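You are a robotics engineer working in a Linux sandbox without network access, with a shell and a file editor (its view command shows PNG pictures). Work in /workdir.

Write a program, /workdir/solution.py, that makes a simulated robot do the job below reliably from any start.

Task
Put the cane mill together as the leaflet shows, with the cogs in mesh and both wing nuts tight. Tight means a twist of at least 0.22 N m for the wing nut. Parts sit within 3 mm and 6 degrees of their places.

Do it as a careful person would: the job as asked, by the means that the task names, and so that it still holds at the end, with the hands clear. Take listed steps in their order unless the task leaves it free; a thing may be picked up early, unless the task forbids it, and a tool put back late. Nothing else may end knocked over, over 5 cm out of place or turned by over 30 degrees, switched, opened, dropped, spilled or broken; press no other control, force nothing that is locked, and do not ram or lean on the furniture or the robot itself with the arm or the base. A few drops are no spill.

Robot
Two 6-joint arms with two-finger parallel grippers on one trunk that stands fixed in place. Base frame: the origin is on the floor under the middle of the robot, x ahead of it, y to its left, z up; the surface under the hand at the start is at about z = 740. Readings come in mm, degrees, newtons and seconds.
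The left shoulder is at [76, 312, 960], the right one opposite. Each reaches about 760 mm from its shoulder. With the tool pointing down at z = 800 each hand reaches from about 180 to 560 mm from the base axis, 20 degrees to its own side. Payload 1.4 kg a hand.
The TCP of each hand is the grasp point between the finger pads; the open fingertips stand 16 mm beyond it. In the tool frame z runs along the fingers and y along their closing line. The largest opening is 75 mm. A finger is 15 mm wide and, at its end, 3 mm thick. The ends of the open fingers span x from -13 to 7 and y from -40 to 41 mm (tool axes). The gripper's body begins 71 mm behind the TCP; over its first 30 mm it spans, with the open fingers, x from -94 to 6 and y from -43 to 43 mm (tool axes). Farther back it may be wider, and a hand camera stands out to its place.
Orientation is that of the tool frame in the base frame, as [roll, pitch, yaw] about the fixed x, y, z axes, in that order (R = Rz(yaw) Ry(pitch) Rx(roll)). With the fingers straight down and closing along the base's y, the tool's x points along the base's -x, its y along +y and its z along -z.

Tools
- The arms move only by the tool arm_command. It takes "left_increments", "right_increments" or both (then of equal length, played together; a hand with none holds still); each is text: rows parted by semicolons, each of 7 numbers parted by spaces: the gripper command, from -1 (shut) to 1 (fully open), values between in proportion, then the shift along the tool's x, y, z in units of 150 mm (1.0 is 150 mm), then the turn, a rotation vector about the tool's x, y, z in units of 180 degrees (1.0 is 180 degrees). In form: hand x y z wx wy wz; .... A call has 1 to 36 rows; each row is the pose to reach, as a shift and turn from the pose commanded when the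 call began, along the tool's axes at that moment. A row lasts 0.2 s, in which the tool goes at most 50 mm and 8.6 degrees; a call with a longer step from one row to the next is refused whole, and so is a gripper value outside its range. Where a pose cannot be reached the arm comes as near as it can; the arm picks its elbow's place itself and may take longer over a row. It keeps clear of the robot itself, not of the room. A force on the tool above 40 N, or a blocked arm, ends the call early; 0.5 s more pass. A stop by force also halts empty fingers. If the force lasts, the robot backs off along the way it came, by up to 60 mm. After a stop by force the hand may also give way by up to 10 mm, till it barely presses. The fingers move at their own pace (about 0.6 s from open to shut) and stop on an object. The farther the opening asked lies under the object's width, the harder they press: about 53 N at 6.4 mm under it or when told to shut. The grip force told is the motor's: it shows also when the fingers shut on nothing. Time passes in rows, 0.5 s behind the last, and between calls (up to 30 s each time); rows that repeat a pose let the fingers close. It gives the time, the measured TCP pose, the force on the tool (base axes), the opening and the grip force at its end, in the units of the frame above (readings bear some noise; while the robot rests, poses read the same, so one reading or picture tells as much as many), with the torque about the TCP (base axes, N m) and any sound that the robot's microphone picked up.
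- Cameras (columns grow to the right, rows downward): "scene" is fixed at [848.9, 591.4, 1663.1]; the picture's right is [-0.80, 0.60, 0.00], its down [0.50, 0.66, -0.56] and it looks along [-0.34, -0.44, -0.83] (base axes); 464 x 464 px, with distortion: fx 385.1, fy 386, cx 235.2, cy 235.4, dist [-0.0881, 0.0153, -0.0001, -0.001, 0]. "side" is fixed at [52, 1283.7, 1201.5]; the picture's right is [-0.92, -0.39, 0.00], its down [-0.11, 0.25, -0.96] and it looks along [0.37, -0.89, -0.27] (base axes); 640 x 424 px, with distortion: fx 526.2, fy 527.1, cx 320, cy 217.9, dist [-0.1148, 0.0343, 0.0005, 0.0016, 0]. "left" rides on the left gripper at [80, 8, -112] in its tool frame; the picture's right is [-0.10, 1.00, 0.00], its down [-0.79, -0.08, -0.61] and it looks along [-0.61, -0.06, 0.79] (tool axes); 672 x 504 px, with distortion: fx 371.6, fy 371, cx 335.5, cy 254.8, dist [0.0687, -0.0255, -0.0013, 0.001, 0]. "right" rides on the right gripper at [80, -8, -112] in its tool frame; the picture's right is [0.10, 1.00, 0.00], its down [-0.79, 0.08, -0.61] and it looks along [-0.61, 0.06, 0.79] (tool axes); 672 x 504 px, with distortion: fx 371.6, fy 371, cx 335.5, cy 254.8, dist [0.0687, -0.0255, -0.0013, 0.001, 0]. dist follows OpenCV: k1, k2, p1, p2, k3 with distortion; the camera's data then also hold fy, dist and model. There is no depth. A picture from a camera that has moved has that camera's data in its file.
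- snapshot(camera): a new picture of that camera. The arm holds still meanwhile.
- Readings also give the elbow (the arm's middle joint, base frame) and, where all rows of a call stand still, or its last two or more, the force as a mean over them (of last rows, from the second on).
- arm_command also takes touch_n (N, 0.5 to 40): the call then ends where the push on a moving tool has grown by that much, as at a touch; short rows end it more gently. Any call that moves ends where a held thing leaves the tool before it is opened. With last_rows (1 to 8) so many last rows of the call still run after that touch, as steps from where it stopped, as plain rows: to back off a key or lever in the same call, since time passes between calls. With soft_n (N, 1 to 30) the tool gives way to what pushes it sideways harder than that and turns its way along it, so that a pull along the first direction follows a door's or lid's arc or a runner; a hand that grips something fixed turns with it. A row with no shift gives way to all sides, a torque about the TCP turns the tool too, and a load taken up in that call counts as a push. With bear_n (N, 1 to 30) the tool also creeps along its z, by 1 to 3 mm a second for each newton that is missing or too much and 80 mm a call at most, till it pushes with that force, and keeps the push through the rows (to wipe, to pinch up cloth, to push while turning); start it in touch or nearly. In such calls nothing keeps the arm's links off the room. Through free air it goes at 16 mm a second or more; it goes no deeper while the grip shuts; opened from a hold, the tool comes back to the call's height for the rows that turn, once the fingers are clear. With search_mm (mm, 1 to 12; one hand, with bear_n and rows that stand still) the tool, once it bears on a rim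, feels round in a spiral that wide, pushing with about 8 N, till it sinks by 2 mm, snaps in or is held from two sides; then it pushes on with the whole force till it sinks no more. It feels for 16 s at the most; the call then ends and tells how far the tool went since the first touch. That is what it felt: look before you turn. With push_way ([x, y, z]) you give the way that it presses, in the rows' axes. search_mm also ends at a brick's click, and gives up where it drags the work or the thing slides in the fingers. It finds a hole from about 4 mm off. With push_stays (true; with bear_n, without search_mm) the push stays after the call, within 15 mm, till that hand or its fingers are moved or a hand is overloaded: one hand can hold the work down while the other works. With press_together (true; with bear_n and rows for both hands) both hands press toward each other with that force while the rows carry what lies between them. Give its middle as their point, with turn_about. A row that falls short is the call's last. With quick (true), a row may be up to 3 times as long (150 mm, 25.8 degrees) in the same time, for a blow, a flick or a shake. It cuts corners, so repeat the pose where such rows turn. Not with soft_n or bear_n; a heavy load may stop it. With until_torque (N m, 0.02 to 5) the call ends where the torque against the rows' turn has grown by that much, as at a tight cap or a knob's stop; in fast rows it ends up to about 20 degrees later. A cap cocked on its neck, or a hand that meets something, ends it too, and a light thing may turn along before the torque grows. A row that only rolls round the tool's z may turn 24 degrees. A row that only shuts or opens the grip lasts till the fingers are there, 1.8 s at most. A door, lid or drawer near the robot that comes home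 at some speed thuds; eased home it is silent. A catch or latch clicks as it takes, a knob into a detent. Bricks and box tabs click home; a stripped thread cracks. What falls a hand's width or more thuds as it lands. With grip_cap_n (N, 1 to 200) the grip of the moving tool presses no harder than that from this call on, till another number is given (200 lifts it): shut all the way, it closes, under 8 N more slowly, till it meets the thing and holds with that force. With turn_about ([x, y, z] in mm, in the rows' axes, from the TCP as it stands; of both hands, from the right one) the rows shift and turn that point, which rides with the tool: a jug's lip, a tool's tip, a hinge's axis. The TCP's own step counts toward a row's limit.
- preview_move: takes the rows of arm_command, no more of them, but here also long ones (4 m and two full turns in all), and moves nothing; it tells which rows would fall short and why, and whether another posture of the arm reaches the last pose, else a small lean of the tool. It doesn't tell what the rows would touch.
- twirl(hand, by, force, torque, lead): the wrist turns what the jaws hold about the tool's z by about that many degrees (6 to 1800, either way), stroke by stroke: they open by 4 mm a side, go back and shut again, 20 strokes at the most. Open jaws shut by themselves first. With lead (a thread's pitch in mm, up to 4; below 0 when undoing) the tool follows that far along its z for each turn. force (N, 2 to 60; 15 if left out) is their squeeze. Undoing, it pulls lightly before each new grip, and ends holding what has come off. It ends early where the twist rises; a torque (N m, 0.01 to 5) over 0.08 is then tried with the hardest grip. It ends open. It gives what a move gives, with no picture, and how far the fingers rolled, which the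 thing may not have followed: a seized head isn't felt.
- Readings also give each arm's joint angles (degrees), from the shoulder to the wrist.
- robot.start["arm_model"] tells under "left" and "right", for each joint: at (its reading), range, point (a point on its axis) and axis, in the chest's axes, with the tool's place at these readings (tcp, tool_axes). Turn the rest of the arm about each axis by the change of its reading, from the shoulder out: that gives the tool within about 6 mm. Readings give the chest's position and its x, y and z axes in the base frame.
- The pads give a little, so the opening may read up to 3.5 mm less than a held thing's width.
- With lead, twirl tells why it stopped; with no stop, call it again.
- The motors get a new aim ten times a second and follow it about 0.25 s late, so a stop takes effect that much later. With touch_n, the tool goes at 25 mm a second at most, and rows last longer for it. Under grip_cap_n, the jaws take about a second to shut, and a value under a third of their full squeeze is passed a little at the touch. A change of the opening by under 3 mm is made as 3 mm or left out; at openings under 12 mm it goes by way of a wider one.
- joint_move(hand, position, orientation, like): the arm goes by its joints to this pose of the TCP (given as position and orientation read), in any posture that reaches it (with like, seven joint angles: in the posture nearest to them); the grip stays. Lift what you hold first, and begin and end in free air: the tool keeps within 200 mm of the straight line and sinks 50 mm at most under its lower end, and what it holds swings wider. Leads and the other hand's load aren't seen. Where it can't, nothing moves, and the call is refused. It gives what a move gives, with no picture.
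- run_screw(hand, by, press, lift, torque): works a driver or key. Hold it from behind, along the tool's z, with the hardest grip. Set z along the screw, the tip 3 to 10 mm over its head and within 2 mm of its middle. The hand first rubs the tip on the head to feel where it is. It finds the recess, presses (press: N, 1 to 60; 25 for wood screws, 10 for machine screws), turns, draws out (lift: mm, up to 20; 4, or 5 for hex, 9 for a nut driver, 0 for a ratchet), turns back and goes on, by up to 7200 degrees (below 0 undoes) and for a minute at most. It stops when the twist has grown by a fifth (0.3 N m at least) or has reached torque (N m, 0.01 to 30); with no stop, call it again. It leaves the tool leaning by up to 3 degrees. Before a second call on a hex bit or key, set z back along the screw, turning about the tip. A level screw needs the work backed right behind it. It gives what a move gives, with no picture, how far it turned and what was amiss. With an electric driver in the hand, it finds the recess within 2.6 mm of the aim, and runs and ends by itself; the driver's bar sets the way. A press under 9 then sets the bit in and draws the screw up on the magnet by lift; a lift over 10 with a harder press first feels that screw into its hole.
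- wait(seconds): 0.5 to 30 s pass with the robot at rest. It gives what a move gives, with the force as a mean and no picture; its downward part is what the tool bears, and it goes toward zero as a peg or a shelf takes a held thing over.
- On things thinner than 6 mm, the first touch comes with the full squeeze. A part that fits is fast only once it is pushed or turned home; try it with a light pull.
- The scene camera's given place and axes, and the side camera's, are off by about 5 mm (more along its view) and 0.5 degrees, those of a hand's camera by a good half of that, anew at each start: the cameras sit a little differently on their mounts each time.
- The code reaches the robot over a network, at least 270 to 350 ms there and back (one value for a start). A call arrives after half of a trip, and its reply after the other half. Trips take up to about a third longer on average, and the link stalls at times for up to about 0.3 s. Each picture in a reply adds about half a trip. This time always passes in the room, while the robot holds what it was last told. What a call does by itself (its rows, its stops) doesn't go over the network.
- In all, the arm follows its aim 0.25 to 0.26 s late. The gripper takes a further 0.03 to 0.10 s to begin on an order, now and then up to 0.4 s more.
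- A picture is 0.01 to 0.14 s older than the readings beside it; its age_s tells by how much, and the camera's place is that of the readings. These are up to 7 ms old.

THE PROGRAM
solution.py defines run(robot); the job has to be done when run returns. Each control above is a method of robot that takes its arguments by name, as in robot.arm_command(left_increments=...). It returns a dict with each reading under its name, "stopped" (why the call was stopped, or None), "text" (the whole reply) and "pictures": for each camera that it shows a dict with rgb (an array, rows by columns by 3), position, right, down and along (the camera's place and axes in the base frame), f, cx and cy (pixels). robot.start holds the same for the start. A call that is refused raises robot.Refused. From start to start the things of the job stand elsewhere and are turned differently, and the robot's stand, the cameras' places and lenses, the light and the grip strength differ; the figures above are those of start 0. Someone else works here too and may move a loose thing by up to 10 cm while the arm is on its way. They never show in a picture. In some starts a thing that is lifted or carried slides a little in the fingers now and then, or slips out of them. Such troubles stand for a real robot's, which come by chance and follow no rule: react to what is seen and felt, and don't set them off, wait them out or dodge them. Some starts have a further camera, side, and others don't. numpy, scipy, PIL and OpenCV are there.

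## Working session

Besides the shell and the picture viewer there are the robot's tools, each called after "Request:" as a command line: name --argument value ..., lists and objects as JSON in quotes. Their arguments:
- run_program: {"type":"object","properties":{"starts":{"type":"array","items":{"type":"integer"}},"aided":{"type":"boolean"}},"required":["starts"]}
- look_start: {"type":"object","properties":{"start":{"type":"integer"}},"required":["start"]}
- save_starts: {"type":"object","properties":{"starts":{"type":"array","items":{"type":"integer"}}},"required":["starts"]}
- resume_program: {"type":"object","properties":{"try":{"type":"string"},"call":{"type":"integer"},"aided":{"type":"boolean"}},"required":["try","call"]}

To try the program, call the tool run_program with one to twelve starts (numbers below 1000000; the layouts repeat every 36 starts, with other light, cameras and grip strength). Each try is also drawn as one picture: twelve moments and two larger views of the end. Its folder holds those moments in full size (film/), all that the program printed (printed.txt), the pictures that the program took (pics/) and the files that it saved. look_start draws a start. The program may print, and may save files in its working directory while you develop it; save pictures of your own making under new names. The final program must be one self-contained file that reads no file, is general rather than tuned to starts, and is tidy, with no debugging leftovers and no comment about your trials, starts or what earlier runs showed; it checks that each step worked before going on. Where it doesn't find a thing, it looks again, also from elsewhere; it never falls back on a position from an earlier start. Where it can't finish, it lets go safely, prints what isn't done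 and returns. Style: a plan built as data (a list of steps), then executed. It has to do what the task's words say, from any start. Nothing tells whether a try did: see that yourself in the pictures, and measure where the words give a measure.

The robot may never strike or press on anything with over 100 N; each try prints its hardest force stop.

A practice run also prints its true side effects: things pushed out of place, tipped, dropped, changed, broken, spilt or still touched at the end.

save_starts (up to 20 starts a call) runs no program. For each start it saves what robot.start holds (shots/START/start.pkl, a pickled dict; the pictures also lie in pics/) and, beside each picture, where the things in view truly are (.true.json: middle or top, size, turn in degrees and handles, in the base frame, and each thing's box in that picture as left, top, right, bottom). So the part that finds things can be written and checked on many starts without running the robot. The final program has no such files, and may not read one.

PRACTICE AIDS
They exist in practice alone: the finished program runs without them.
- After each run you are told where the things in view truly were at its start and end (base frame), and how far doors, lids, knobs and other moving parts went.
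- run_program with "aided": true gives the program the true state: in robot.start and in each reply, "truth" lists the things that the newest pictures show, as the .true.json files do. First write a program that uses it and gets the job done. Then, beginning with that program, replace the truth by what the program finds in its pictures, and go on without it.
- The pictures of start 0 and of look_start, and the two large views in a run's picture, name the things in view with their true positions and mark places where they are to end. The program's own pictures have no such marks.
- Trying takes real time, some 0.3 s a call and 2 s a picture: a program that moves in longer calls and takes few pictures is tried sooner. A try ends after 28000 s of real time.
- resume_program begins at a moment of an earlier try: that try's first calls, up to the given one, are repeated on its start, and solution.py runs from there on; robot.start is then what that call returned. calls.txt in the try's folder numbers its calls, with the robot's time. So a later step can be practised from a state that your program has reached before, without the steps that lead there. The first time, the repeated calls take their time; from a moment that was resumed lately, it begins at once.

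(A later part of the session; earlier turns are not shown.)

View /workdir/runs/028_start15/film.png

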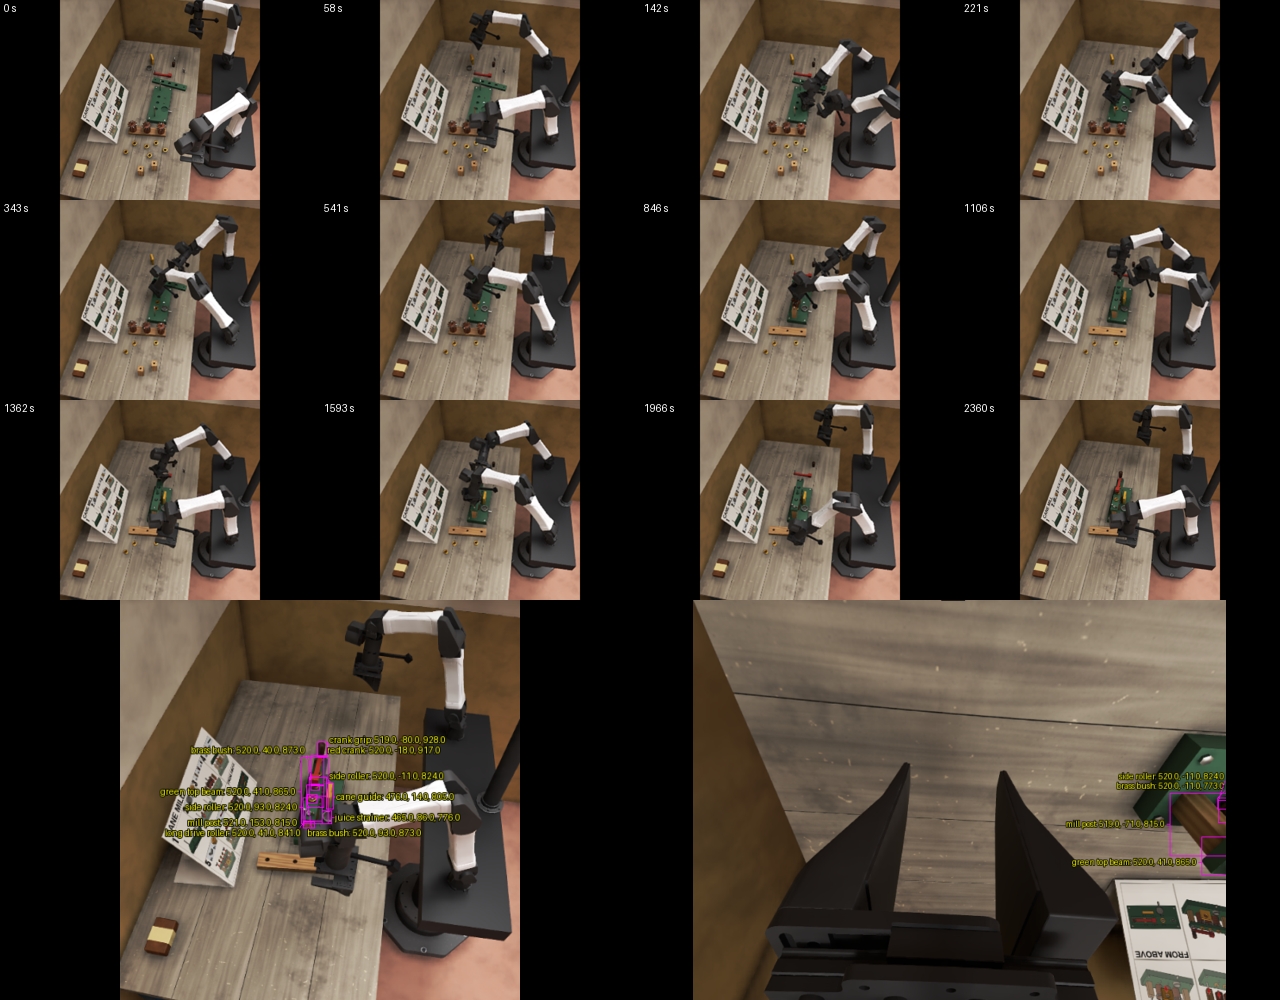

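```bash
cd /workdir; grep -n -A75 'right wing nut$' runs/028_start59/notes.txt | cut -c1-220 | head -150
```

```text
148:    380 879 right wing nut
149-    380 879 plan True right 10.4 [ 1.5  3.9 -9.1] 0.0 0.0 10.0
150-    384 892 far 0.5 [ 459.7 -410.1  740.5]
151-    386 895 near 0.4 [ 459.2 -407.9  740.4]
152-    392 908 took 15.7 [ 0.2 -0.7 -2. ] [0.3 0.  0.1]
153-    396 918 staged [ 0.9  0.8 28.8] [-0.9  0.3 -0.4] F [-4.9 -1.5 -1.1]
154-    399 922 looked [ 1.5 -0.7 12.8] [-0.6  0.   0.1] F [4.5 1.9 1.1]
155-    402 931 aimed 0.3 0.0 [-0.3  1.2 12.2] [-0.1  0.5  0.1] F [ 0.3  0.2 -0.8]
156-    403 933 sunk [-0.1  0.3  6.3] [-0.8  0.3  0.2] F [-0.6 -0.6  0.2]
157-    404 935 pressed [ 1.3 -0.2 -2.4] [-1.5 -0.4  0.1] F [-2.  -1.   3.9]
158-    405 939 twisted [ 0.6 -2.1 -2.4] [-0.6  1.1 -0. ] F [-3.2 -2.4  4.1]
159-    409 943 left [ 1.5  0.6 -0.3  0.1  0.1  0.1] 0.5 0.2 0.1 0.1 0.4 0.4
160-    409 943 right wing nut tight
161-    409 943 pitch 21 -39.1
162-    411 948 nut 0.7 [ 0.6 -0.1  8.4] -19.1 26.6 [ 0.2  1.9 50. ]
163-    414 954 nut 0.7 [-0.  -0.2  7.3] -20.0 90.5 [-0.9  0.9 17.6]
164-    415 957 gripped 42.1
165-    416 961 stroke 90.6 69.4 -38.5 41.9 9.0 None
166-    419 965 nut 0.6 [ 0.4 -0.3  7.7] 30.1 31.7 [-0.9  0.2 13.5]
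167-    420 970 gripped 16.2
168-    421 973 stroke 31.9 -1.8 -38.6 16.2 8.0 None
169-    424 978 nut 0.7 [ 0.1 -0.1  6.7] -39.6 90.2 [-1.1  0.6 15.9]
170-    425 982 gripped 15.3
171-    426 986 stroke 90.5 23.0 -38.5 15.3 6.0 None
172-    429 991 nut 0.6 [ 0. -0.  6.] -15.1 90.8 [-0.8  1.2 15.5]
173-    430 994 gripped 42.8
174-    431 998 stroke 90.9 74.0 -38.4 42.7 9.0 None
175-    434 1002 nut 0.6 [ 0.2 -0.2  6.4] 35.1 36.1 [-0.   0.6 12.4]
176-    435 1007 gripped 16.2
177-    436 1010 stroke 36.2 -1.1 -38.5 16.2 6.0 None
178-    439 1015 nut 0.7 [-0.  -0.2  5.5] -38.5 90.3 [-0.9  0.7 14.5]
179-    440 1020 gripped 15.3
180-    441 1024 stroke 90.6 23.0 -38.4 15.4 3.0 None
181-    444 1029 nut 0.7 [-0.  -0.1  4.8] -14.7 90.9 [-0.6  2.  14.4]
182-    445 1032 gripped 42.8
183-    446 1036 stroke 91.0 74.3 -38.5 42.7 7.0 None
184-    449 1040 nut 0.6 [ 0.2 -0.2  5.2] 35.3 36.0 [ 2.   0.4 13.5]
185-    450 1045 gripped 16.2
186-    451 1047 stroke 36.4 -1.1 -38.7 16.2 5.0 None
187-    454 1052 nut 0.7 [ 0.  -0.2  4.3] -38.9 90.6 [-1.5  0.7 12.7]
188-    455 1057 gripped 15.3
189-    456 1061 stroke 91.0 23.0 -38.5 15.3 4.0 None
190-    459 1066 nut 0.7 [-0.  -0.1  3.5] -15.3 91.0 [-0.4  1.9 13.9]
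191-    460 1069 gripped 42.7
192-    461 1073 stroke 91.1 73.6 -38.6 42.6 10.0 None
193-    464 1077 nut 0.6 [ 0.3 -0.2  3.9] 33.9 35.4 [0.  0.4 9.2]
194-    466 1084 gripped 16.2
195-    467 1086 stroke 35.5 -1.5 -38.6 16.2 6.0 None
196-    470 1091 nut 0.7 [-0.  -0.3  3. ] -39.5 90.3 [-1.3  0.7 12.4]
197-    471 1096 gripped 15.3
198-    472 1100 stroke 90.5 23.0 -38.5 15.3 6.0 None
199-    475 1105 nut 0.6 [-0.   0.   2.3] -14.3 90.9 [-0.8  1.  11.4]
200-    476 1108 gripped 42.8
201-    477 1112 stroke 91.0 74.7 -38.3 42.8 8.0 None
202-    480 1116 nut 0.5 [ 0.3 -0.2  2.7] 35.7 36.6 [ 1.3  1.1 12.4]
203-    481 1121 gripped 16.2
204-    482 1124 stroke 36.8 -1.1 -38.7 16.2 8.0 None
205-    485 1129 nut 0.7 [ 0.  -0.3  1.8] -38.3 90.4 [-1.   1.2 10.5]
206-    486 1134 gripped 15.4
207-    487 1138 stroke 90.9 23.0 -38.5 15.3 7.0 None
208-    490 1143 nut 0.6 [-0.  -0.1  1.1] -14.6 91.0 [-1.1  1.9 10.6]
209-    492 1148 gripped 43.4
210-    494 1159 stroke 81.5 84.0 -38.9 43.4 9.0 None
211-    497 1163 nut 0.5 [ 0.4 -0.5  1.4] 45.4 45.5 [ 1.9  1.9 12. ]
212-    498 1168 gripped 16.2
213-    499 1176 stroke 45.5 -0.1 -38.8 15.3 8.0 None
214-    502 1181 nut 0.5 [ 0.8 -0.6  1.3] -19.1 56.8 [-0.3  1.2 10.5]
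215-    504 1186 gripped 43.3
216-    506 1198 stroke 77.0 83.9 -37.5 43.3 23.0 None
217-    509 1202 nut 0.5 [ 0.3 -0.4  1. ] 49.8 46.6 [-0.4  2.8  9.8]
218-    510 1207 gripped 16.2
219-      stopped stopped in row 13 (right hand): the torque grew by the amount asked; the commanded pose is []
220-    512 1212 stroke 47.1 2.6 20.8 15.4 11.0 ight hand): the torque grew by the amount asked; t
221-    515 1217 twist 30.0 20.8 14.8 [0.1 0.6 1.7] [-6.  5. 20.] [-0.9 -0.9  0.7]
222-    516 1219 twist 42.5 20.5 14.8 [-0.1  0.8  2.1] [-8. 15. 27.] [-1.6 -1.8  0. ]
223-    517 1221 twist 55.0 20.0 14.8 [-0.1  1.   2.3] [-3. 16. 33.] [ 0.1 -0.9 -0.1]
```

```bash
cd /workdir; tail -42 runs/028_start59/notes.txt | cut -c1-260; cat runs/028_start59/printed.txt | head; grep -n -i 'force' runs/028_start59/notes.txt | head
```

```text
    875 2058 left [0.1 0.9 2.3 1.9 0.3 0.5] 0.5 0.3 0.1 0.1 0.3 0.1
    875 2058 crank square
    879 2070 square 0.7 -0.4
    879 2070 grip
    879 2070 plan True right 4.5 [ 4.4  2.4 -8.7] 0.0 0.0 26.0
    881 2079 far 0.7 [ 560.9 -421.   738.5]
    883 2082 near 0.7 [ 560.8 -420.7  738.4]
    890 2098 took 23.9 [-0.1  0.8 -1.4] [-3.8  0.6 -0.5]
    894 2109 staged [-2.3 -1.7 52.5] [-1.9 -0.5 -0.2] F [-2.5 -1.1 -1.9]
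    897 2112 looked [-0.9 -5.6 32.7] [-1.9 -0.7  0. ] F [2.8 1.6 1.5] [0.8 1.7 3.2 2.3 0.  0.6]
    899 2119 aimed 0.4 0.0 [-0.6  0.2 33.2] [-0.6 -0.9 -0.5] F [0.8 0.2 0.9]
    900 2121 sunk [-0.5 -0.4 26.7] [-1.3 -1.2 -0.4] F [-2.3 -0.9  0.9]
    901 2123 pressed [ 1.  -3.7 13.4] [-3.1 -2.  -0.4] F [1.5 1.2 2.5]
    902 2124 home [ 1.5 -4.8 -2.8] [-0.9 -0.3 -0.1] F [1.4 0.5 4.1]
    906 2128 left [-1.5 -0.6 -0.8  2.  -1.6  0. ] 0.6 0.2 0.1 0.1 0.6 0.1
    906 2128 crank still square
    910 2139 square 0.5 -0.4
    910 2139 pitch 15 -83.6
    912 2145 nut 0.6 [0.9 0.5 0.7] -16.3 -18.3 [ 2.2  1.6 47.5]
    915 2150 nut 0.6 [0.1 0.5 1.4] -16.0 -16.0 [0.3 2.  8.8]
    916 2155 gripped 16.2
      stopped stopped in row 16 (left hand): the torque grew by the amount asked; the commanded pose is  []
    918 2161 stroke -15.7 -0.3 -47.8 16.1 24.0 eft hand): the torque grew by the amount asked; th
    921 2166 twist 78.0 -47.0 15.0 [0.1 1.  5.1] [14. 10. 74.] [-1.5 -0.9 -1. ]
       ['stops so far: 1, the hardest at 40 N']
    922 2168 twist 110.5 -48.4 15.0 [0.1 1.1 5.5] [ 9. 19. 81.] [ 0.4 -1.1  1.1]
       ['stops so far: 1, the hardest at 40 N']
    923 2169 twist 143.0 -50.0 15.0 [0.  1.2 5.8] [ 4. 22. 84.] [ 0.1 -1.1  0.3]
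       ['stops so far: 1, the hardest at 40 N']
    924 2171 twist 175.5 -51.7 15.0 [-0.2  1.3  5.9] [ 4. 22. 91.] [-0.5  0.7  0.1]
       ['stops so far: 1, the hardest at 40 N']
    925 2173 twist 208.0 -53.3 15.0 [-0.4  1.4  6.2] [-1. 33. 93.] [ 1.4 -1.1  0.8]
       ['stops so far: 1, the hardest at 40 N']
    926 2175 twist 240.5 -54.9 15.0 [-0.6  1.7  6.5] [-10.  29.  91.] [-0.3  1.   0.7]
       ['stops so far: 1, the hardest at 40 N']
    927 2177 twist 273.0 -56.8 15.1 [-0.8  1.7  6.4] [-11.  28. 102.] [1.2 1.3 1.4]
       ['stops so far: 1, the hardest at 40 N']
    928 2179 twist 305.5 -58.3 15.1 [-0.8  1.8  6.8] [-15.  29. 104.] [-1.1  2.2 -0.2]
       ['stops so far: 1, the hardest at 40 N']
    931 2182 nut 0.6 [0.8 0.8 1.1] -30.9 -48.2 [-1.2  0.4  7.8]
test over
real 4233 cpu 195 MB 367
371:      stopped stopped in row 5 (left hand): the force on the tool passed its limit at 40 N (the readings []
```

```bash
cd /workdir; grep -h -i 'crack\|sound\|heard\|!!' runs/028*/notes.txt | head; for s in 49 66 59 15 21 28; do echo "== $s"; grep -B3 -A1 ' twist ' runs/028_start$s/notes.txt | grep -v 'stops so far'| cut -c1-170 | head -34; done
```

```text
== 49
    492 1178 gripped 16.2
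      stopped stopped in row 15 (right hand): the torque grew by the amount asked; the commanded pose is []
    494 1183 stroke 50.7 0.0 18.3 15.7 10.0 ight hand): the torque grew by the amount asked; t
    497 1188 twist 30.0 18.5 14.9 [-0.1  0.7  1.8] [-14.   7.  21.] [ 0.7  0.3 -0.6]
    498 1190 twist 42.5 18.3 14.9 [-0.1  0.9  2.3] [-33.  -5.  23.] [-0.3  1.  -0.4]
    499 1192 twist 55.0 18.0 14.9 [-0.1  1.1  2.6] [-29.   6.  29.] [-0.7  0.3 -1.8]
    500 1194 twist 67.5 17.5 14.9 [-0.   1.2  2.8] [-43.  13.  28.] [1.4 1.8 0.4]
    501 1196 twist 80.0 16.9 14.9 [-0.1  1.4  2.9] [-36.   9.  40.] [0.4 1.5 0.3]
    502 1198 twist 92.5 16.3 14.9 [-0.1  1.5  3. ] [-35.  11.  31.] [-0.6  1.1 -0.7]
    503 1199 twist 105.0 15.7 14.9 [-0.2  1.6  3.1] [-38.   8.  34.] [-0.1  2.3  0.3]
    504 1201 twist 117.5 15.1 14.9 [-0.3  1.7  3.1] [-51.   0.  38.] [-1.3  1.2 -0.3]
    507 1204 nut 0.3 [ 0.2 -0.5 -0.5] 3.3 18.1 [0.8 2.3 7.1]
--
    514 1222 gripped 16.2
      stopped stopped in row 15 (right hand): the torque grew by the amount asked; the commanded pose is []
    516 1228 stroke 39.7 -0.4 5.7 16.6 24.0 ight hand): the torque grew by the amount asked; t
    519 1233 twist 30.0 6.1 14.9 [0.3 0.9 2. ] [-12.  13.  26.] [0.6 0.2 0. ]
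    520 1234 twist 42.5 5.8 14.9 [0.2 1.1 2.4] [-17.  23.  34.] [ 0.   0.1 -1. ]
    521 1236 twist 55.0 5.4 14.9 [0.2 1.4 2.7] [-17.  15.  38.] [-0.6 -0.3 -0.5]
    522 1238 twist 67.5 5.0 14.9 [0.1 1.6 3. ] [-17.  22.  36.] [-0.5  0.6 -0.4]
    523 1240 twist 80.0 4.5 14.9 [-0.   1.8  3.2] [-19.  21.  44.] [-2.2 -1.  -1.4]
    524 1242 twist 92.5 3.9 14.9 [0.1 2.  3.3] [-21.  22.  50.] [1.7 0.6 0.5]
    525 1244 twist 105.0 3.3 14.9 [-0.   2.2  3.4] [-11.  20.  53.] [-0.9 -0.1  0.3]
    528 1249 left wing nut
--
    667 1601 gripped 16.2
      stopped stopped in row 17 (left hand): the torque grew by the amount asked; the commanded pose is  []
    669 1608 stroke 2.9 3.3 -36.4 15.8 12.0 eft hand): the torque grew by the amount asked; th
    672 1612 twist 30.0 -35.7 15.0 [0.1 0.4 2.3] [ 8. -6. 29.] [ 1.7 -1.3  0.9]
    673 1614 twist 42.5 -36.0 14.9 [0.1 0.6 2.7] [-8.  5. 31.] [0.  0.7 0.7]
    674 1616 twist 55.0 -36.4 14.9 [0.  0.6 3. ] [-6. 16. 37.] [ 0.7 -0.6 -0.5]
    675 1618 twist 67.5 -37.0 14.9 [-0.1  0.7  3.1] [-3. 14. 47.] [0.9 0.3 0.6]
    676 1620 twist 80.0 -37.5 14.9 [-0.1  0.7  3.3] [-5. 19. 46.] [-1.5  0.5 -1.3]
    677 1622 twist 92.5 -38.1 14.9 [-0.1  0.8  3.5] [-4. 13. 49.] [-0.7  0.3 -1.8]
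== 66
    557 1358 gripped 16.3
      stopped stopped in row 14 (right hand): the torque grew by the amount asked; the commanded pose is []
    559 1363 stroke 46.8 2.0 18.8 15.4 9.0 ight hand): the torque grew by the amount asked; t
    562 1368 twist 30.0 19.1 14.9 [-0.   0.6  1.9] [ -9. -20.  19.] [-0.5  0.3 -0.7]
    563 1370 twist 42.5 18.7 14.9 [0.1 0.7 2.2] [ -7. -13.  34.] [-0.1  0.4 -0.4]
    564 1372 twist 55.0 18.2 14.9 [0.  0.8 2.4] [-7. -8. 30.] [ 0.5 -0.4 -1. ]
    565 1374 twist 67.5 17.6 14.9 [-0.   1.   2.5] [-7. -9. 36.] [0.3 0.5 0.5]
    566 1376 twist 80.0 17.1 14.9 [-0.   1.1  2.6] [ -8. -10.  41.] [0.2 0.6 1.7]
    567 1378 twist 92.5 16.4 14.9 [0.1 1.1 2.7] [-17. -15.  44.] [-0.8  1.1 -0.5]
    568 1380 twist 105.0 15.8 14.9 [0.1 1.3 2.8] [-16. -12.  38.] [-1.4 -0.2  0. ]
    569 1382 twist 117.5 15.2 14.9 [0.1 1.5 2.9] [-26. -18.  38.] [-0.5  0.7 -0.1]
    572 1385 nut 0.6 [ 0.1 -0.3 -0.4] 38.8 21.1 [0.9 3.2 7.1]
    575 1394 gripped 16.3
      stopped stopped in row 14 (right hand): the torque grew by the amount asked; the commanded pose is []
    577 1399 stroke 39.0 -0.3 8.4 16.1 19.0 ight hand): the torque grew by the amount asked; t
    580 1404 twist 30.0 9.1 14.9 [0.  0.7 2.3] [-11.  28.  31.] [1.6 0.4 0. ]
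    581 1406 twist 42.5 8.8 14.9 [0.  1.  2.8] [-22.  23.  34.] [2.5 2.4 0.2]
    582 1408 twist 55.0 8.3 14.9 [-0.1  1.1  3. ] [-10.  16.  38.] [1.7 1.3 0.3]
    583 1409 twist 67.5 7.8 14.9 [0.1 1.2 3.2] [-10.  33.  44.] [1.4 0.4 1.9]
    584 1412 twist 80.0 7.2 14.9 [0.1 1.4 3.3] [-22.  19.  46.] [0.4 0.7 0.6]
    585 1413 twist 92.5 6.6 14.9 [0.1 1.6 3.4] [-21.  23.  49.] [2.  1.6 1.3]
    586 1415 twist 105.0 5.9 14.9 [0.  1.7 3.4] [-21.  14.  49.] [1.3 1.8 1.9]
    587 1417 twist 117.5 5.3 14.9 [0.  1.9 3.5] [-11.  25.  51.] [-0.2  0.6  1.5]
    590 1423 left wing nut
--
    792 1998 gripped 16.3
      stopped stopped in row 20 (left hand): the torque grew by the amount asked; the commanded pose is  []
    794 2006 stroke 3.2 -1.6 -44.5 15.8 24.0 eft hand): the torque grew by the amount asked; th
    797 2011 twist 30.0 -43.3 14.9 [0.1 0.3 2.6] [-5. -4. 33.] [-1.   0.4 -2. ]
    798 2013 twist 42.5 -43.4 14.9 [-0.   0.5  3.2] [-13.  23.  37.] [ 4.2 -2.1  0.4]
    799 2014 twist 55.0 -43.8 14.9 [0.1 0.5 3.5] [-11.  24.  38.] [ 1.5  0.  -0.8]
    800 2016 twist 67.5 -44.1 14.9 [-0.   0.6  3.8] [-2. -3. 47.] [-0.5  0.5 -0.8]
    801 2018 twist 80.0 -44.7 14.9 [-0.   0.6  4. ] [-3. -3. 51.] [ 1.2 -1.   0.2]
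    804 2024 right upper bush
== 59
    510 1207 gripped 16.2
      stopped stopped in row 13 (right hand): the torque grew by the amount asked; the commanded pose is []
    512 1212 stroke 47.1 2.6 20.8 15.4 11.0 ight hand): the torque grew by the amount asked; t
    515 1217 twist 30.0 20.8 14.8 [0.1 0.6 1.7] [-6.  5. 20.] [-0.9 -0.9  0.7]
    516 1219 twist 42.5 20.5 14.8 [-0.1  0.8  2.1] [-8. 15. 27.] [-1.6 -1.8  0. ]
    517 1221 twist 55.0 20.0 14.8 [-0.1  1.   2.3] [-3. 16. 33.] [ 0.1 -0.9 -0.1]
    518 1223 twist 67.5 19.4 14.8 [-0.   1.1  2.4] [-8. 13. 32.] [-1.9 -0.8 -0.6]
    519 1224 twist 80.0 18.8 14.8 [-0.   1.3  2.6] [-11.   6.  33.] [-1.1 -0.1 -0.6]
    520 1226 twist 92.5 18.2 14.8 [-0.   1.4  2.7] [-8.  6. 32.] [-3.2 -0.4 -1.5]
    521 1228 twist 105.0 17.5 14.8 [-0.2  1.6  2.7] [-15.   3.  40.] [-1.6 -1.6 -1.2]
    522 1230 twist 117.5 16.8 14.8 [-0.1  1.6  2.7] [-15.   6.  40.] [-1.3  0.7 -0.3]
    525 1233 nut 0.5 [ 0.1 -0.3  1.3] 41.9 23.3 [ 1.8 -0.7  8.2]
    527 1240 gripped 16.1
      stopped stopped in row 16 (right hand): the torque grew by the amount asked; the commanded pose is []
    529 1246 stroke 42.1 -0.2 8.1 16.0 16.0 ight hand): the torque grew by the amount asked; t
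    532 1251 twist 30.0 9.0 15.0 [0.2 0.8 2.5] [ 1.  1. 33.] [-1.2 -1.6 -2. ]
    533 1253 twist 42.5 8.6 15.0 [0.2 1.1 2.9] [-4.  5. 31.] [-2.4 -2.  -2.3]
    534 1255 twist 55.0 8.1 15.0 [0.2 1.2 3.1] [-5.  5. 36.] [-0.9 -0.1  0.5]
    535 1257 twist 67.5 7.6 15.0 [0.2 1.3 3.2] [-1.  7. 46.] [ 0.  -0.5  0. ]
    536 1258 twist 80.0 7.0 15.0 [0.2 1.4 3.4] [-5.  8. 45.] [-0.8 -0.8 -1.9]
    537 1260 twist 92.5 6.3 15.0 [0.1 1.5 3.4] [-2.  4. 46.] [-0.8 -0.9  0. ]
    538 1262 twist 105.0 5.6 15.0 [0.  1.6 3.4] [-13.   3.  47.] [-1.3 -0.1 -0.5]
    539 1264 twist 117.5 4.9 15.0 [-0.2  1.9  3.4] [-4.  3. 48.] [-3.2 -1.3 -1.3]
    542 1267 nut 0.5 [0.1 0.2 1.3] 33.3 8.0 [-0.3  2.7  9.7]
    544 1274 gripped 16.1
      stopped stopped in row 15 (right hand): the torque grew by the amount asked; the commanded pose is []
    546 1280 stroke 33.4 -0.1 1.7 16.0 15.0 ight hand): the torque grew by the amount asked; t
    549 1284 twist 30.0 2.6 15.1 [-0.1  0.7  2.5] [-7.  4. 30.] [-0.7 -0.7 -1.1]
    550 1286 twist 42.5 2.3 15.1 [0.  0.9 2.9] [-2.  4. 41.] [0.6 0.3 1.5]
    551 1288 twist 55.0 1.9 15.1 [0.  1.1 3.2] [-8.  4. 37.] [-0.5 -0.1  0.3]
    552 1290 twist 67.5 1.5 15.1 [0.  1.3 3.5] [-11.   2.  44.] [-0.1  0.2 -0.5]
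    553 1292 twist 80.0 0.9 15.1 [-0.   1.5  3.5] [-10.   3.  55.] [-0.6 -0.8 -0.1]
    556 1297 left wing nut
--
== 15
    587 1403 gripped 16.3
      stopped stopped in row 15 (right hand): the torque grew by the amount asked; the commanded pose is []
    589 1408 stroke 49.7 0.0 17.2 15.7 17.0 ight hand): the torque grew by the amount asked; t
    592 1413 twist 30.0 17.4 14.7 [0.1 0.7 1.9] [ 6. 18. 25.] [ 0.5 -0.5  0.1]
    593 1415 twist 42.5 17.1 14.7 [0.1 1.  2.3] [-8. 17. 26.] [ 0.5 -1.   0.5]
    594 1417 twist 55.0 16.6 14.7 [0.1 1.2 2.5] [-10.  30.  28.] [0.9 0.2 0.5]
    595 1419 twist 67.5 16.0 14.7 [-0.1  1.3  2.6] [-20.  34.  34.] [-0.3  0.1  0.3]
    596 1421 twist 80.0 15.4 14.7 [-0.1  1.5  2.8] [-15.  18.  34.] [ 0.   0.4 -0.5]
    597 1423 twist 92.5 14.8 14.7 [-0.1  1.6  2.9] [-33.  10.  37.] [-0.5  0.7 -0.2]
    598 1425 twist 105.0 14.2 14.7 [-0.1  1.8  3. ] [-39.  14.  36.] [-1.  -0.1 -0.1]
    599 1426 twist 117.5 13.6 14.7 [-0.1  1.9  3.1] [-40.  20.  46.] [1.7 2.5 0.4]
    602 1430 nut 0.3 [ 0.2 -0.1 -0.1] 32.6 17.0 [2.5 0.4 7.2]
    604 1436 gripped 16.3
      stopped stopped in row 12 (right hand): the torque grew by the amount asked; the commanded pose is []
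    606 1441 stroke 33.1 -0.5 11.1 16.2 19.0 ight hand): the torque grew by the amount asked; t
    609 1446 twist 30.0 11.7 14.7 [0.2 1.  2.2] [12. 24. 32.] [ 1.3 -1.2  0.5]
    610 1448 twist 42.5 11.4 14.7 [0.1 1.2 2.6] [-6. 30. 34.] [ 1.3 -1.7 -0.8]
    611 1450 twist 55.0 10.9 14.7 [-0.1  1.4  2.8] [-3. 34. 47.] [ 1.1 -1.2 -0.2]
    612 1452 twist 67.5 10.3 14.7 [-0.1  1.6  3. ] [-6. 32. 38.] [ 0.6 -0.4  0.1]
    613 1454 twist 80.0 9.7 14.7 [0.1 1.8 3.1] [-9. 38. 47.] [2.6 1.3 0.2]
    614 1456 twist 92.5 9.0 14.7 [0.  1.9 3.1] [-17.  28.  42.] [1.7 0.1 1.3]
    615 1457 twist 105.0 8.4 14.7 [0.  2.1 3.2] [-14.  28.  48.] [0.6 0.8 1.7]
    616 1459 twist 117.5 7.6 14.7 [-0.   2.2  3.2] [-3. 30. 47.] [-0.4  0.4  0.1]
    619 1462 nut 0.3 [ 0.1 -0.1 -0.1] 25.9 10.5 [ 0.2 -1.1  9. ]
    621 1470 gripped 16.2
      stopped stopped in row 11 (right hand): the torque grew by the amount asked; the commanded pose is []
    623 1474 stroke 26.3 -0.4 5.5 16.0 25.0 ight hand): the torque grew by the amount asked; t
    626 1479 twist 30.0 6.3 14.7 [0.2 1.  2.5] [10. 19. 36.] [ 0.6 -0.3  1. ]
    627 1481 twist 42.5 5.9 14.7 [0.1 1.2 2.8] [ 0. 24. 36.] [ 0.3 -1.1  0.9]
    628 1483 twist 55.0 5.6 14.7 [0.2 1.5 3.2] [-3. 29. 44.] [ 0.1 -0.8  0.5]
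    629 1484 twist 67.5 5.0 14.7 [0.1 1.6 3.3] [-6. 38. 49.] [ 1.  -0.4  1. ]
    630 1486 twist 80.0 4.4 14.7 [0.  1.8 3.5] [-4. 38. 49.] [2.4 1.1 1.6]
    631 1488 twist 92.5 3.8 14.7 [0.  2.  3.6] [-8. 29. 51.] [ 1.1 -0.6  0.1]
    634 1494 left wing nut
== 21
    647 1502 gripped 16.2
      stopped stopped in row 12 (right hand): the torque grew by the amount asked; the commanded pose is []
    649 1506 stroke 47.4 2.0 23.9 15.5 9.0 ight hand): the torque grew by the amount asked; t
    652 1511 twist 30.0 23.6 15.0 [0.  0.9 1.4] [ 4. 15. 27.] [-0.2 -1.1  0.6]
    653 1513 twist 42.5 23.2 14.8 [0.1 1.2 1.8] [-12.  21.  23.] [ 0.5 -0.4  1.2]
    654 1515 twist 55.0 22.7 14.8 [0.  1.4 2.1] [-4. 31. 25.] [2.4 0.8 1.1]
    655 1516 twist 67.5 22.1 14.8 [0.  1.6 2.2] [-18.  26.  34.] [2.1 1.3 0.7]
    656 1518 twist 80.0 21.4 14.8 [0.2 1.8 2.2] [-9. 21. 36.] [2.4 0.4 0.2]
    657 1520 twist 92.5 20.8 14.8 [0.2 2.  2.3] [-15.  33.  33.] [2.3 1.5 0.9]
    658 1522 twist 105.0 20.2 14.8 [0.2 2.1 2.4] [-13.  21.  34.] [2.9 0.4 1.8]
    659 1524 twist 117.5 19.4 14.8 [0.2 2.3 2.3] [-19.  19.  34.] [1.8 2.1 1.9]
    662 1527 nut 0.4 [-0.3  0.5  0.6] 40.7 25.4 [-2.6  0.5  9.1]
    664 1534 gripped 16.2
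      stopped stopped in row 13 (right hand): the torque grew by the amount asked; the commanded pose is []
    666 1538 stroke 41.1 -0.4 17.0 15.5 5.0 ight hand): the torque grew by the amount asked; t
    669 1543 twist 30.0 16.8 14.8 [-0.   0.8  1.5] [ 1. 23. 22.] [ 2.2 -0.2  1.9]
    670 1545 twist 42.5 16.5 14.8 [-0.1  1.1  1.9] [-8. 30. 26.] [2.  0.6 0.5]
    671 1547 twist 55.0 16.0 14.8 [-0.1  1.4  2.2] [-9. 27. 32.] [1.8 0.5 0. ]
    672 1549 twist 67.5 15.6 14.8 [-0.1  1.6  2.4] [-14.  14.  30.] [1.2 0.5 0. ]
    673 1551 twist 80.0 15.0 14.8 [-0.1  1.8  2.6] [-13.  21.  37.] [ 1.3 -0.3  0.9]
    674 1553 twist 92.5 14.3 14.8 [-0.1  2.   2.6] [-5. 19. 42.] [ 1.5 -0.2  1.3]
    675 1555 twist 105.0 13.6 14.8 [-0.1  2.2  2.7] [-14.  17.  39.] [0.5 0.4 0.4]
    676 1557 twist 117.5 13.0 14.8 [-0.2  2.4  2.8] [ 7. 39. 45.] [1.  0.9 1.9]
    679 1560 nut 0.5 [-0.   0.3  0.6] 35.0 16.5 [-1.7 -1.3  9.3]
    681 1567 gripped 16.2
      stopped stopped in row 13 (right hand): the torque grew by the amount asked; the commanded pose is []
    683 1571 stroke 35.1 -0.1 8.7 16.2 20.0 ight hand): the torque grew by the amount asked; t
    686 1576 twist 30.0 9.1 14.8 [0.1 1.1 2. ] [ 4. 25. 30.] [ 1.5 -0.7  0.3]
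    687 1578 twist 42.5 8.8 14.8 [0.1 1.4 2.5] [ 1. 39. 37.] [1.2 0.5 1.3]
    688 1580 twist 55.0 8.4 14.8 [0.  1.6 2.7] [-12.  19.  41.] [ 0.8  0.3 -0.1]
    689 1582 twist 67.5 7.9 14.8 [-0.   1.8  2.9] [-17.  30.  45.] [ 1.   0.4 -0.4]
    690 1584 twist 80.0 7.4 14.8 [-0.1  2.   3.1] [-26.  35.  40.] [0.2 0.2 0.6]
    691 1585 twist 92.5 6.8 14.8 [0.  2.1 3.2] [-17.  34.  44.] [1.9 1.8 0.2]
    692 1587 twist 105.0 6.2 14.8 [-0.   2.3  3.3] [-24.  24.  42.] [1.  1.9 1.1]
== 28
    617 1457 gripped 16.3
      stopped stopped in row 15 (right hand): the torque grew by the amount asked; the commanded pose is []
    619 1463 stroke 47.3 2.5 13.7 15.6 12.0 ight hand): the torque grew by the amount asked; t
    622 1468 twist 30.0 13.9 14.9 [0.  0.7 1.9] [-3.  4. 21.] [ 0.1 -0.4 -0.5]
    623 1470 twist 42.5 13.7 14.9 [-0.   0.9  2.4] [-18.   8.  25.] [ 0.6  0.4 -1.9]
    624 1472 twist 55.0 13.3 14.9 [-0.1  1.1  2.7] [-11.  12.  37.] [-0.8 -0.3 -1. ]
    625 1474 twist 67.5 12.7 14.9 [-0.2  1.1  2.8] [-21.   6.  36.] [-1.5 -0.5 -2.7]
    626 1476 twist 80.0 12.2 14.9 [-0.2  1.3  3. ] [-19.   9.  40.] [-0.6  0.6 -0.7]
    627 1478 twist 92.5 11.6 14.9 [-0.1  1.4  3.1] [-25.   8.  41.] [0.8 1.1 0.1]
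    628 1480 twist 105.0 11.0 14.9 [-0.2  1.5  3.2] [-17.  16.  42.] [1.4 1.3 1.2]
    629 1482 twist 117.5 10.4 14.9 [-0.2  1.6  3.3] [-19.  14.  43.] [-1.2  0.  -0.8]
    632 1485 nut 0.5 [-0.1 -0.1  0.3] 36.8 16.1 [0.6 2.8 8.9]
    634 1492 gripped 16.3
      stopped stopped in row 14 (right hand): the torque grew by the amount asked; the commanded pose is []
    636 1497 stroke 37.0 -0.1 6.7 15.6 18.0 ight hand): the torque grew by the amount asked; t
    639 1502 twist 30.0 7.1 14.9 [0.  0.7 2.1] [-6. -3. 20.] [-1.5 -0.1 -1.3]
    640 1504 twist 42.5 6.9 14.9 [-0.   0.9  2.5] [-18.   5.  31.] [-1.3 -0.2 -2.1]
    641 1506 twist 55.0 6.6 14.9 [-0.1  1.2  2.9] [-24.  19.  37.] [3.5 2.9 1.2]
    642 1508 twist 67.5 6.0 14.9 [0.  1.3 3.1] [-17.  21.  47.] [3.  1.9 1.9]
    643 1510 twist 80.0 5.5 14.9 [-0.   1.4  3.3] [-25.  18.  43.] [ 0.2  1.4 -0.2]
    644 1512 twist 92.5 4.9 14.9 [-0.1  1.5  3.4] [-31.  10.  47.] [1.3 1.1 1.1]
    645 1514 twist 105.0 4.4 14.9 [-0.1  1.7  3.5] [-14.  15.  49.] [-1.8 -0.7  0.3]
    646 1515 twist 117.5 3.8 14.9 [-0.1  1.8  3.6] [-32.  10.  51.] [-2.   0.4 -1.5]
    649 1521 left wing nut
--
    803 1935 gripped 16.3
      stopped stopped in row 16 (left hand): the torque grew by the amount asked; the commanded pose is  []
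    805 1941 stroke 4.7 1.7 -29.2 15.6 9.0 eft hand): the torque grew by the amount asked; th
    808 1946 twist 30.0 -28.8 14.9 [-0.1  0.3  1.9] [-9. -8. 25.] [-2.9  0.7  0. ]
    809 1948 twist 42.5 -29.1 14.9 [0.  0.5 2.4] [ 2.  8. 25.] [ 1.7 -1.3  0.7]
    810 1950 twist 55.0 -29.5 14.9 [-0.   0.5  2.7] [-5. 19. 37.] [ 2.6 -1.  -0.5]
    811 1952 twist 67.5 -30.0 14.9 [0.  0.5 2.8] [-3. 21. 41.] [ 0.9 -0.6  0.5]
    812 1954 twist 80.0 -30.6 14.9 [-0.   0.6  3. ] [-3. 13. 41.] [ 0.4 -0.5  0. ]
    813 1956 twist 92.5 -31.3 14.9 [-0.1  0.6  3.1] [-3.  9. 40.] [ 0.  -2.1  0.4]
```

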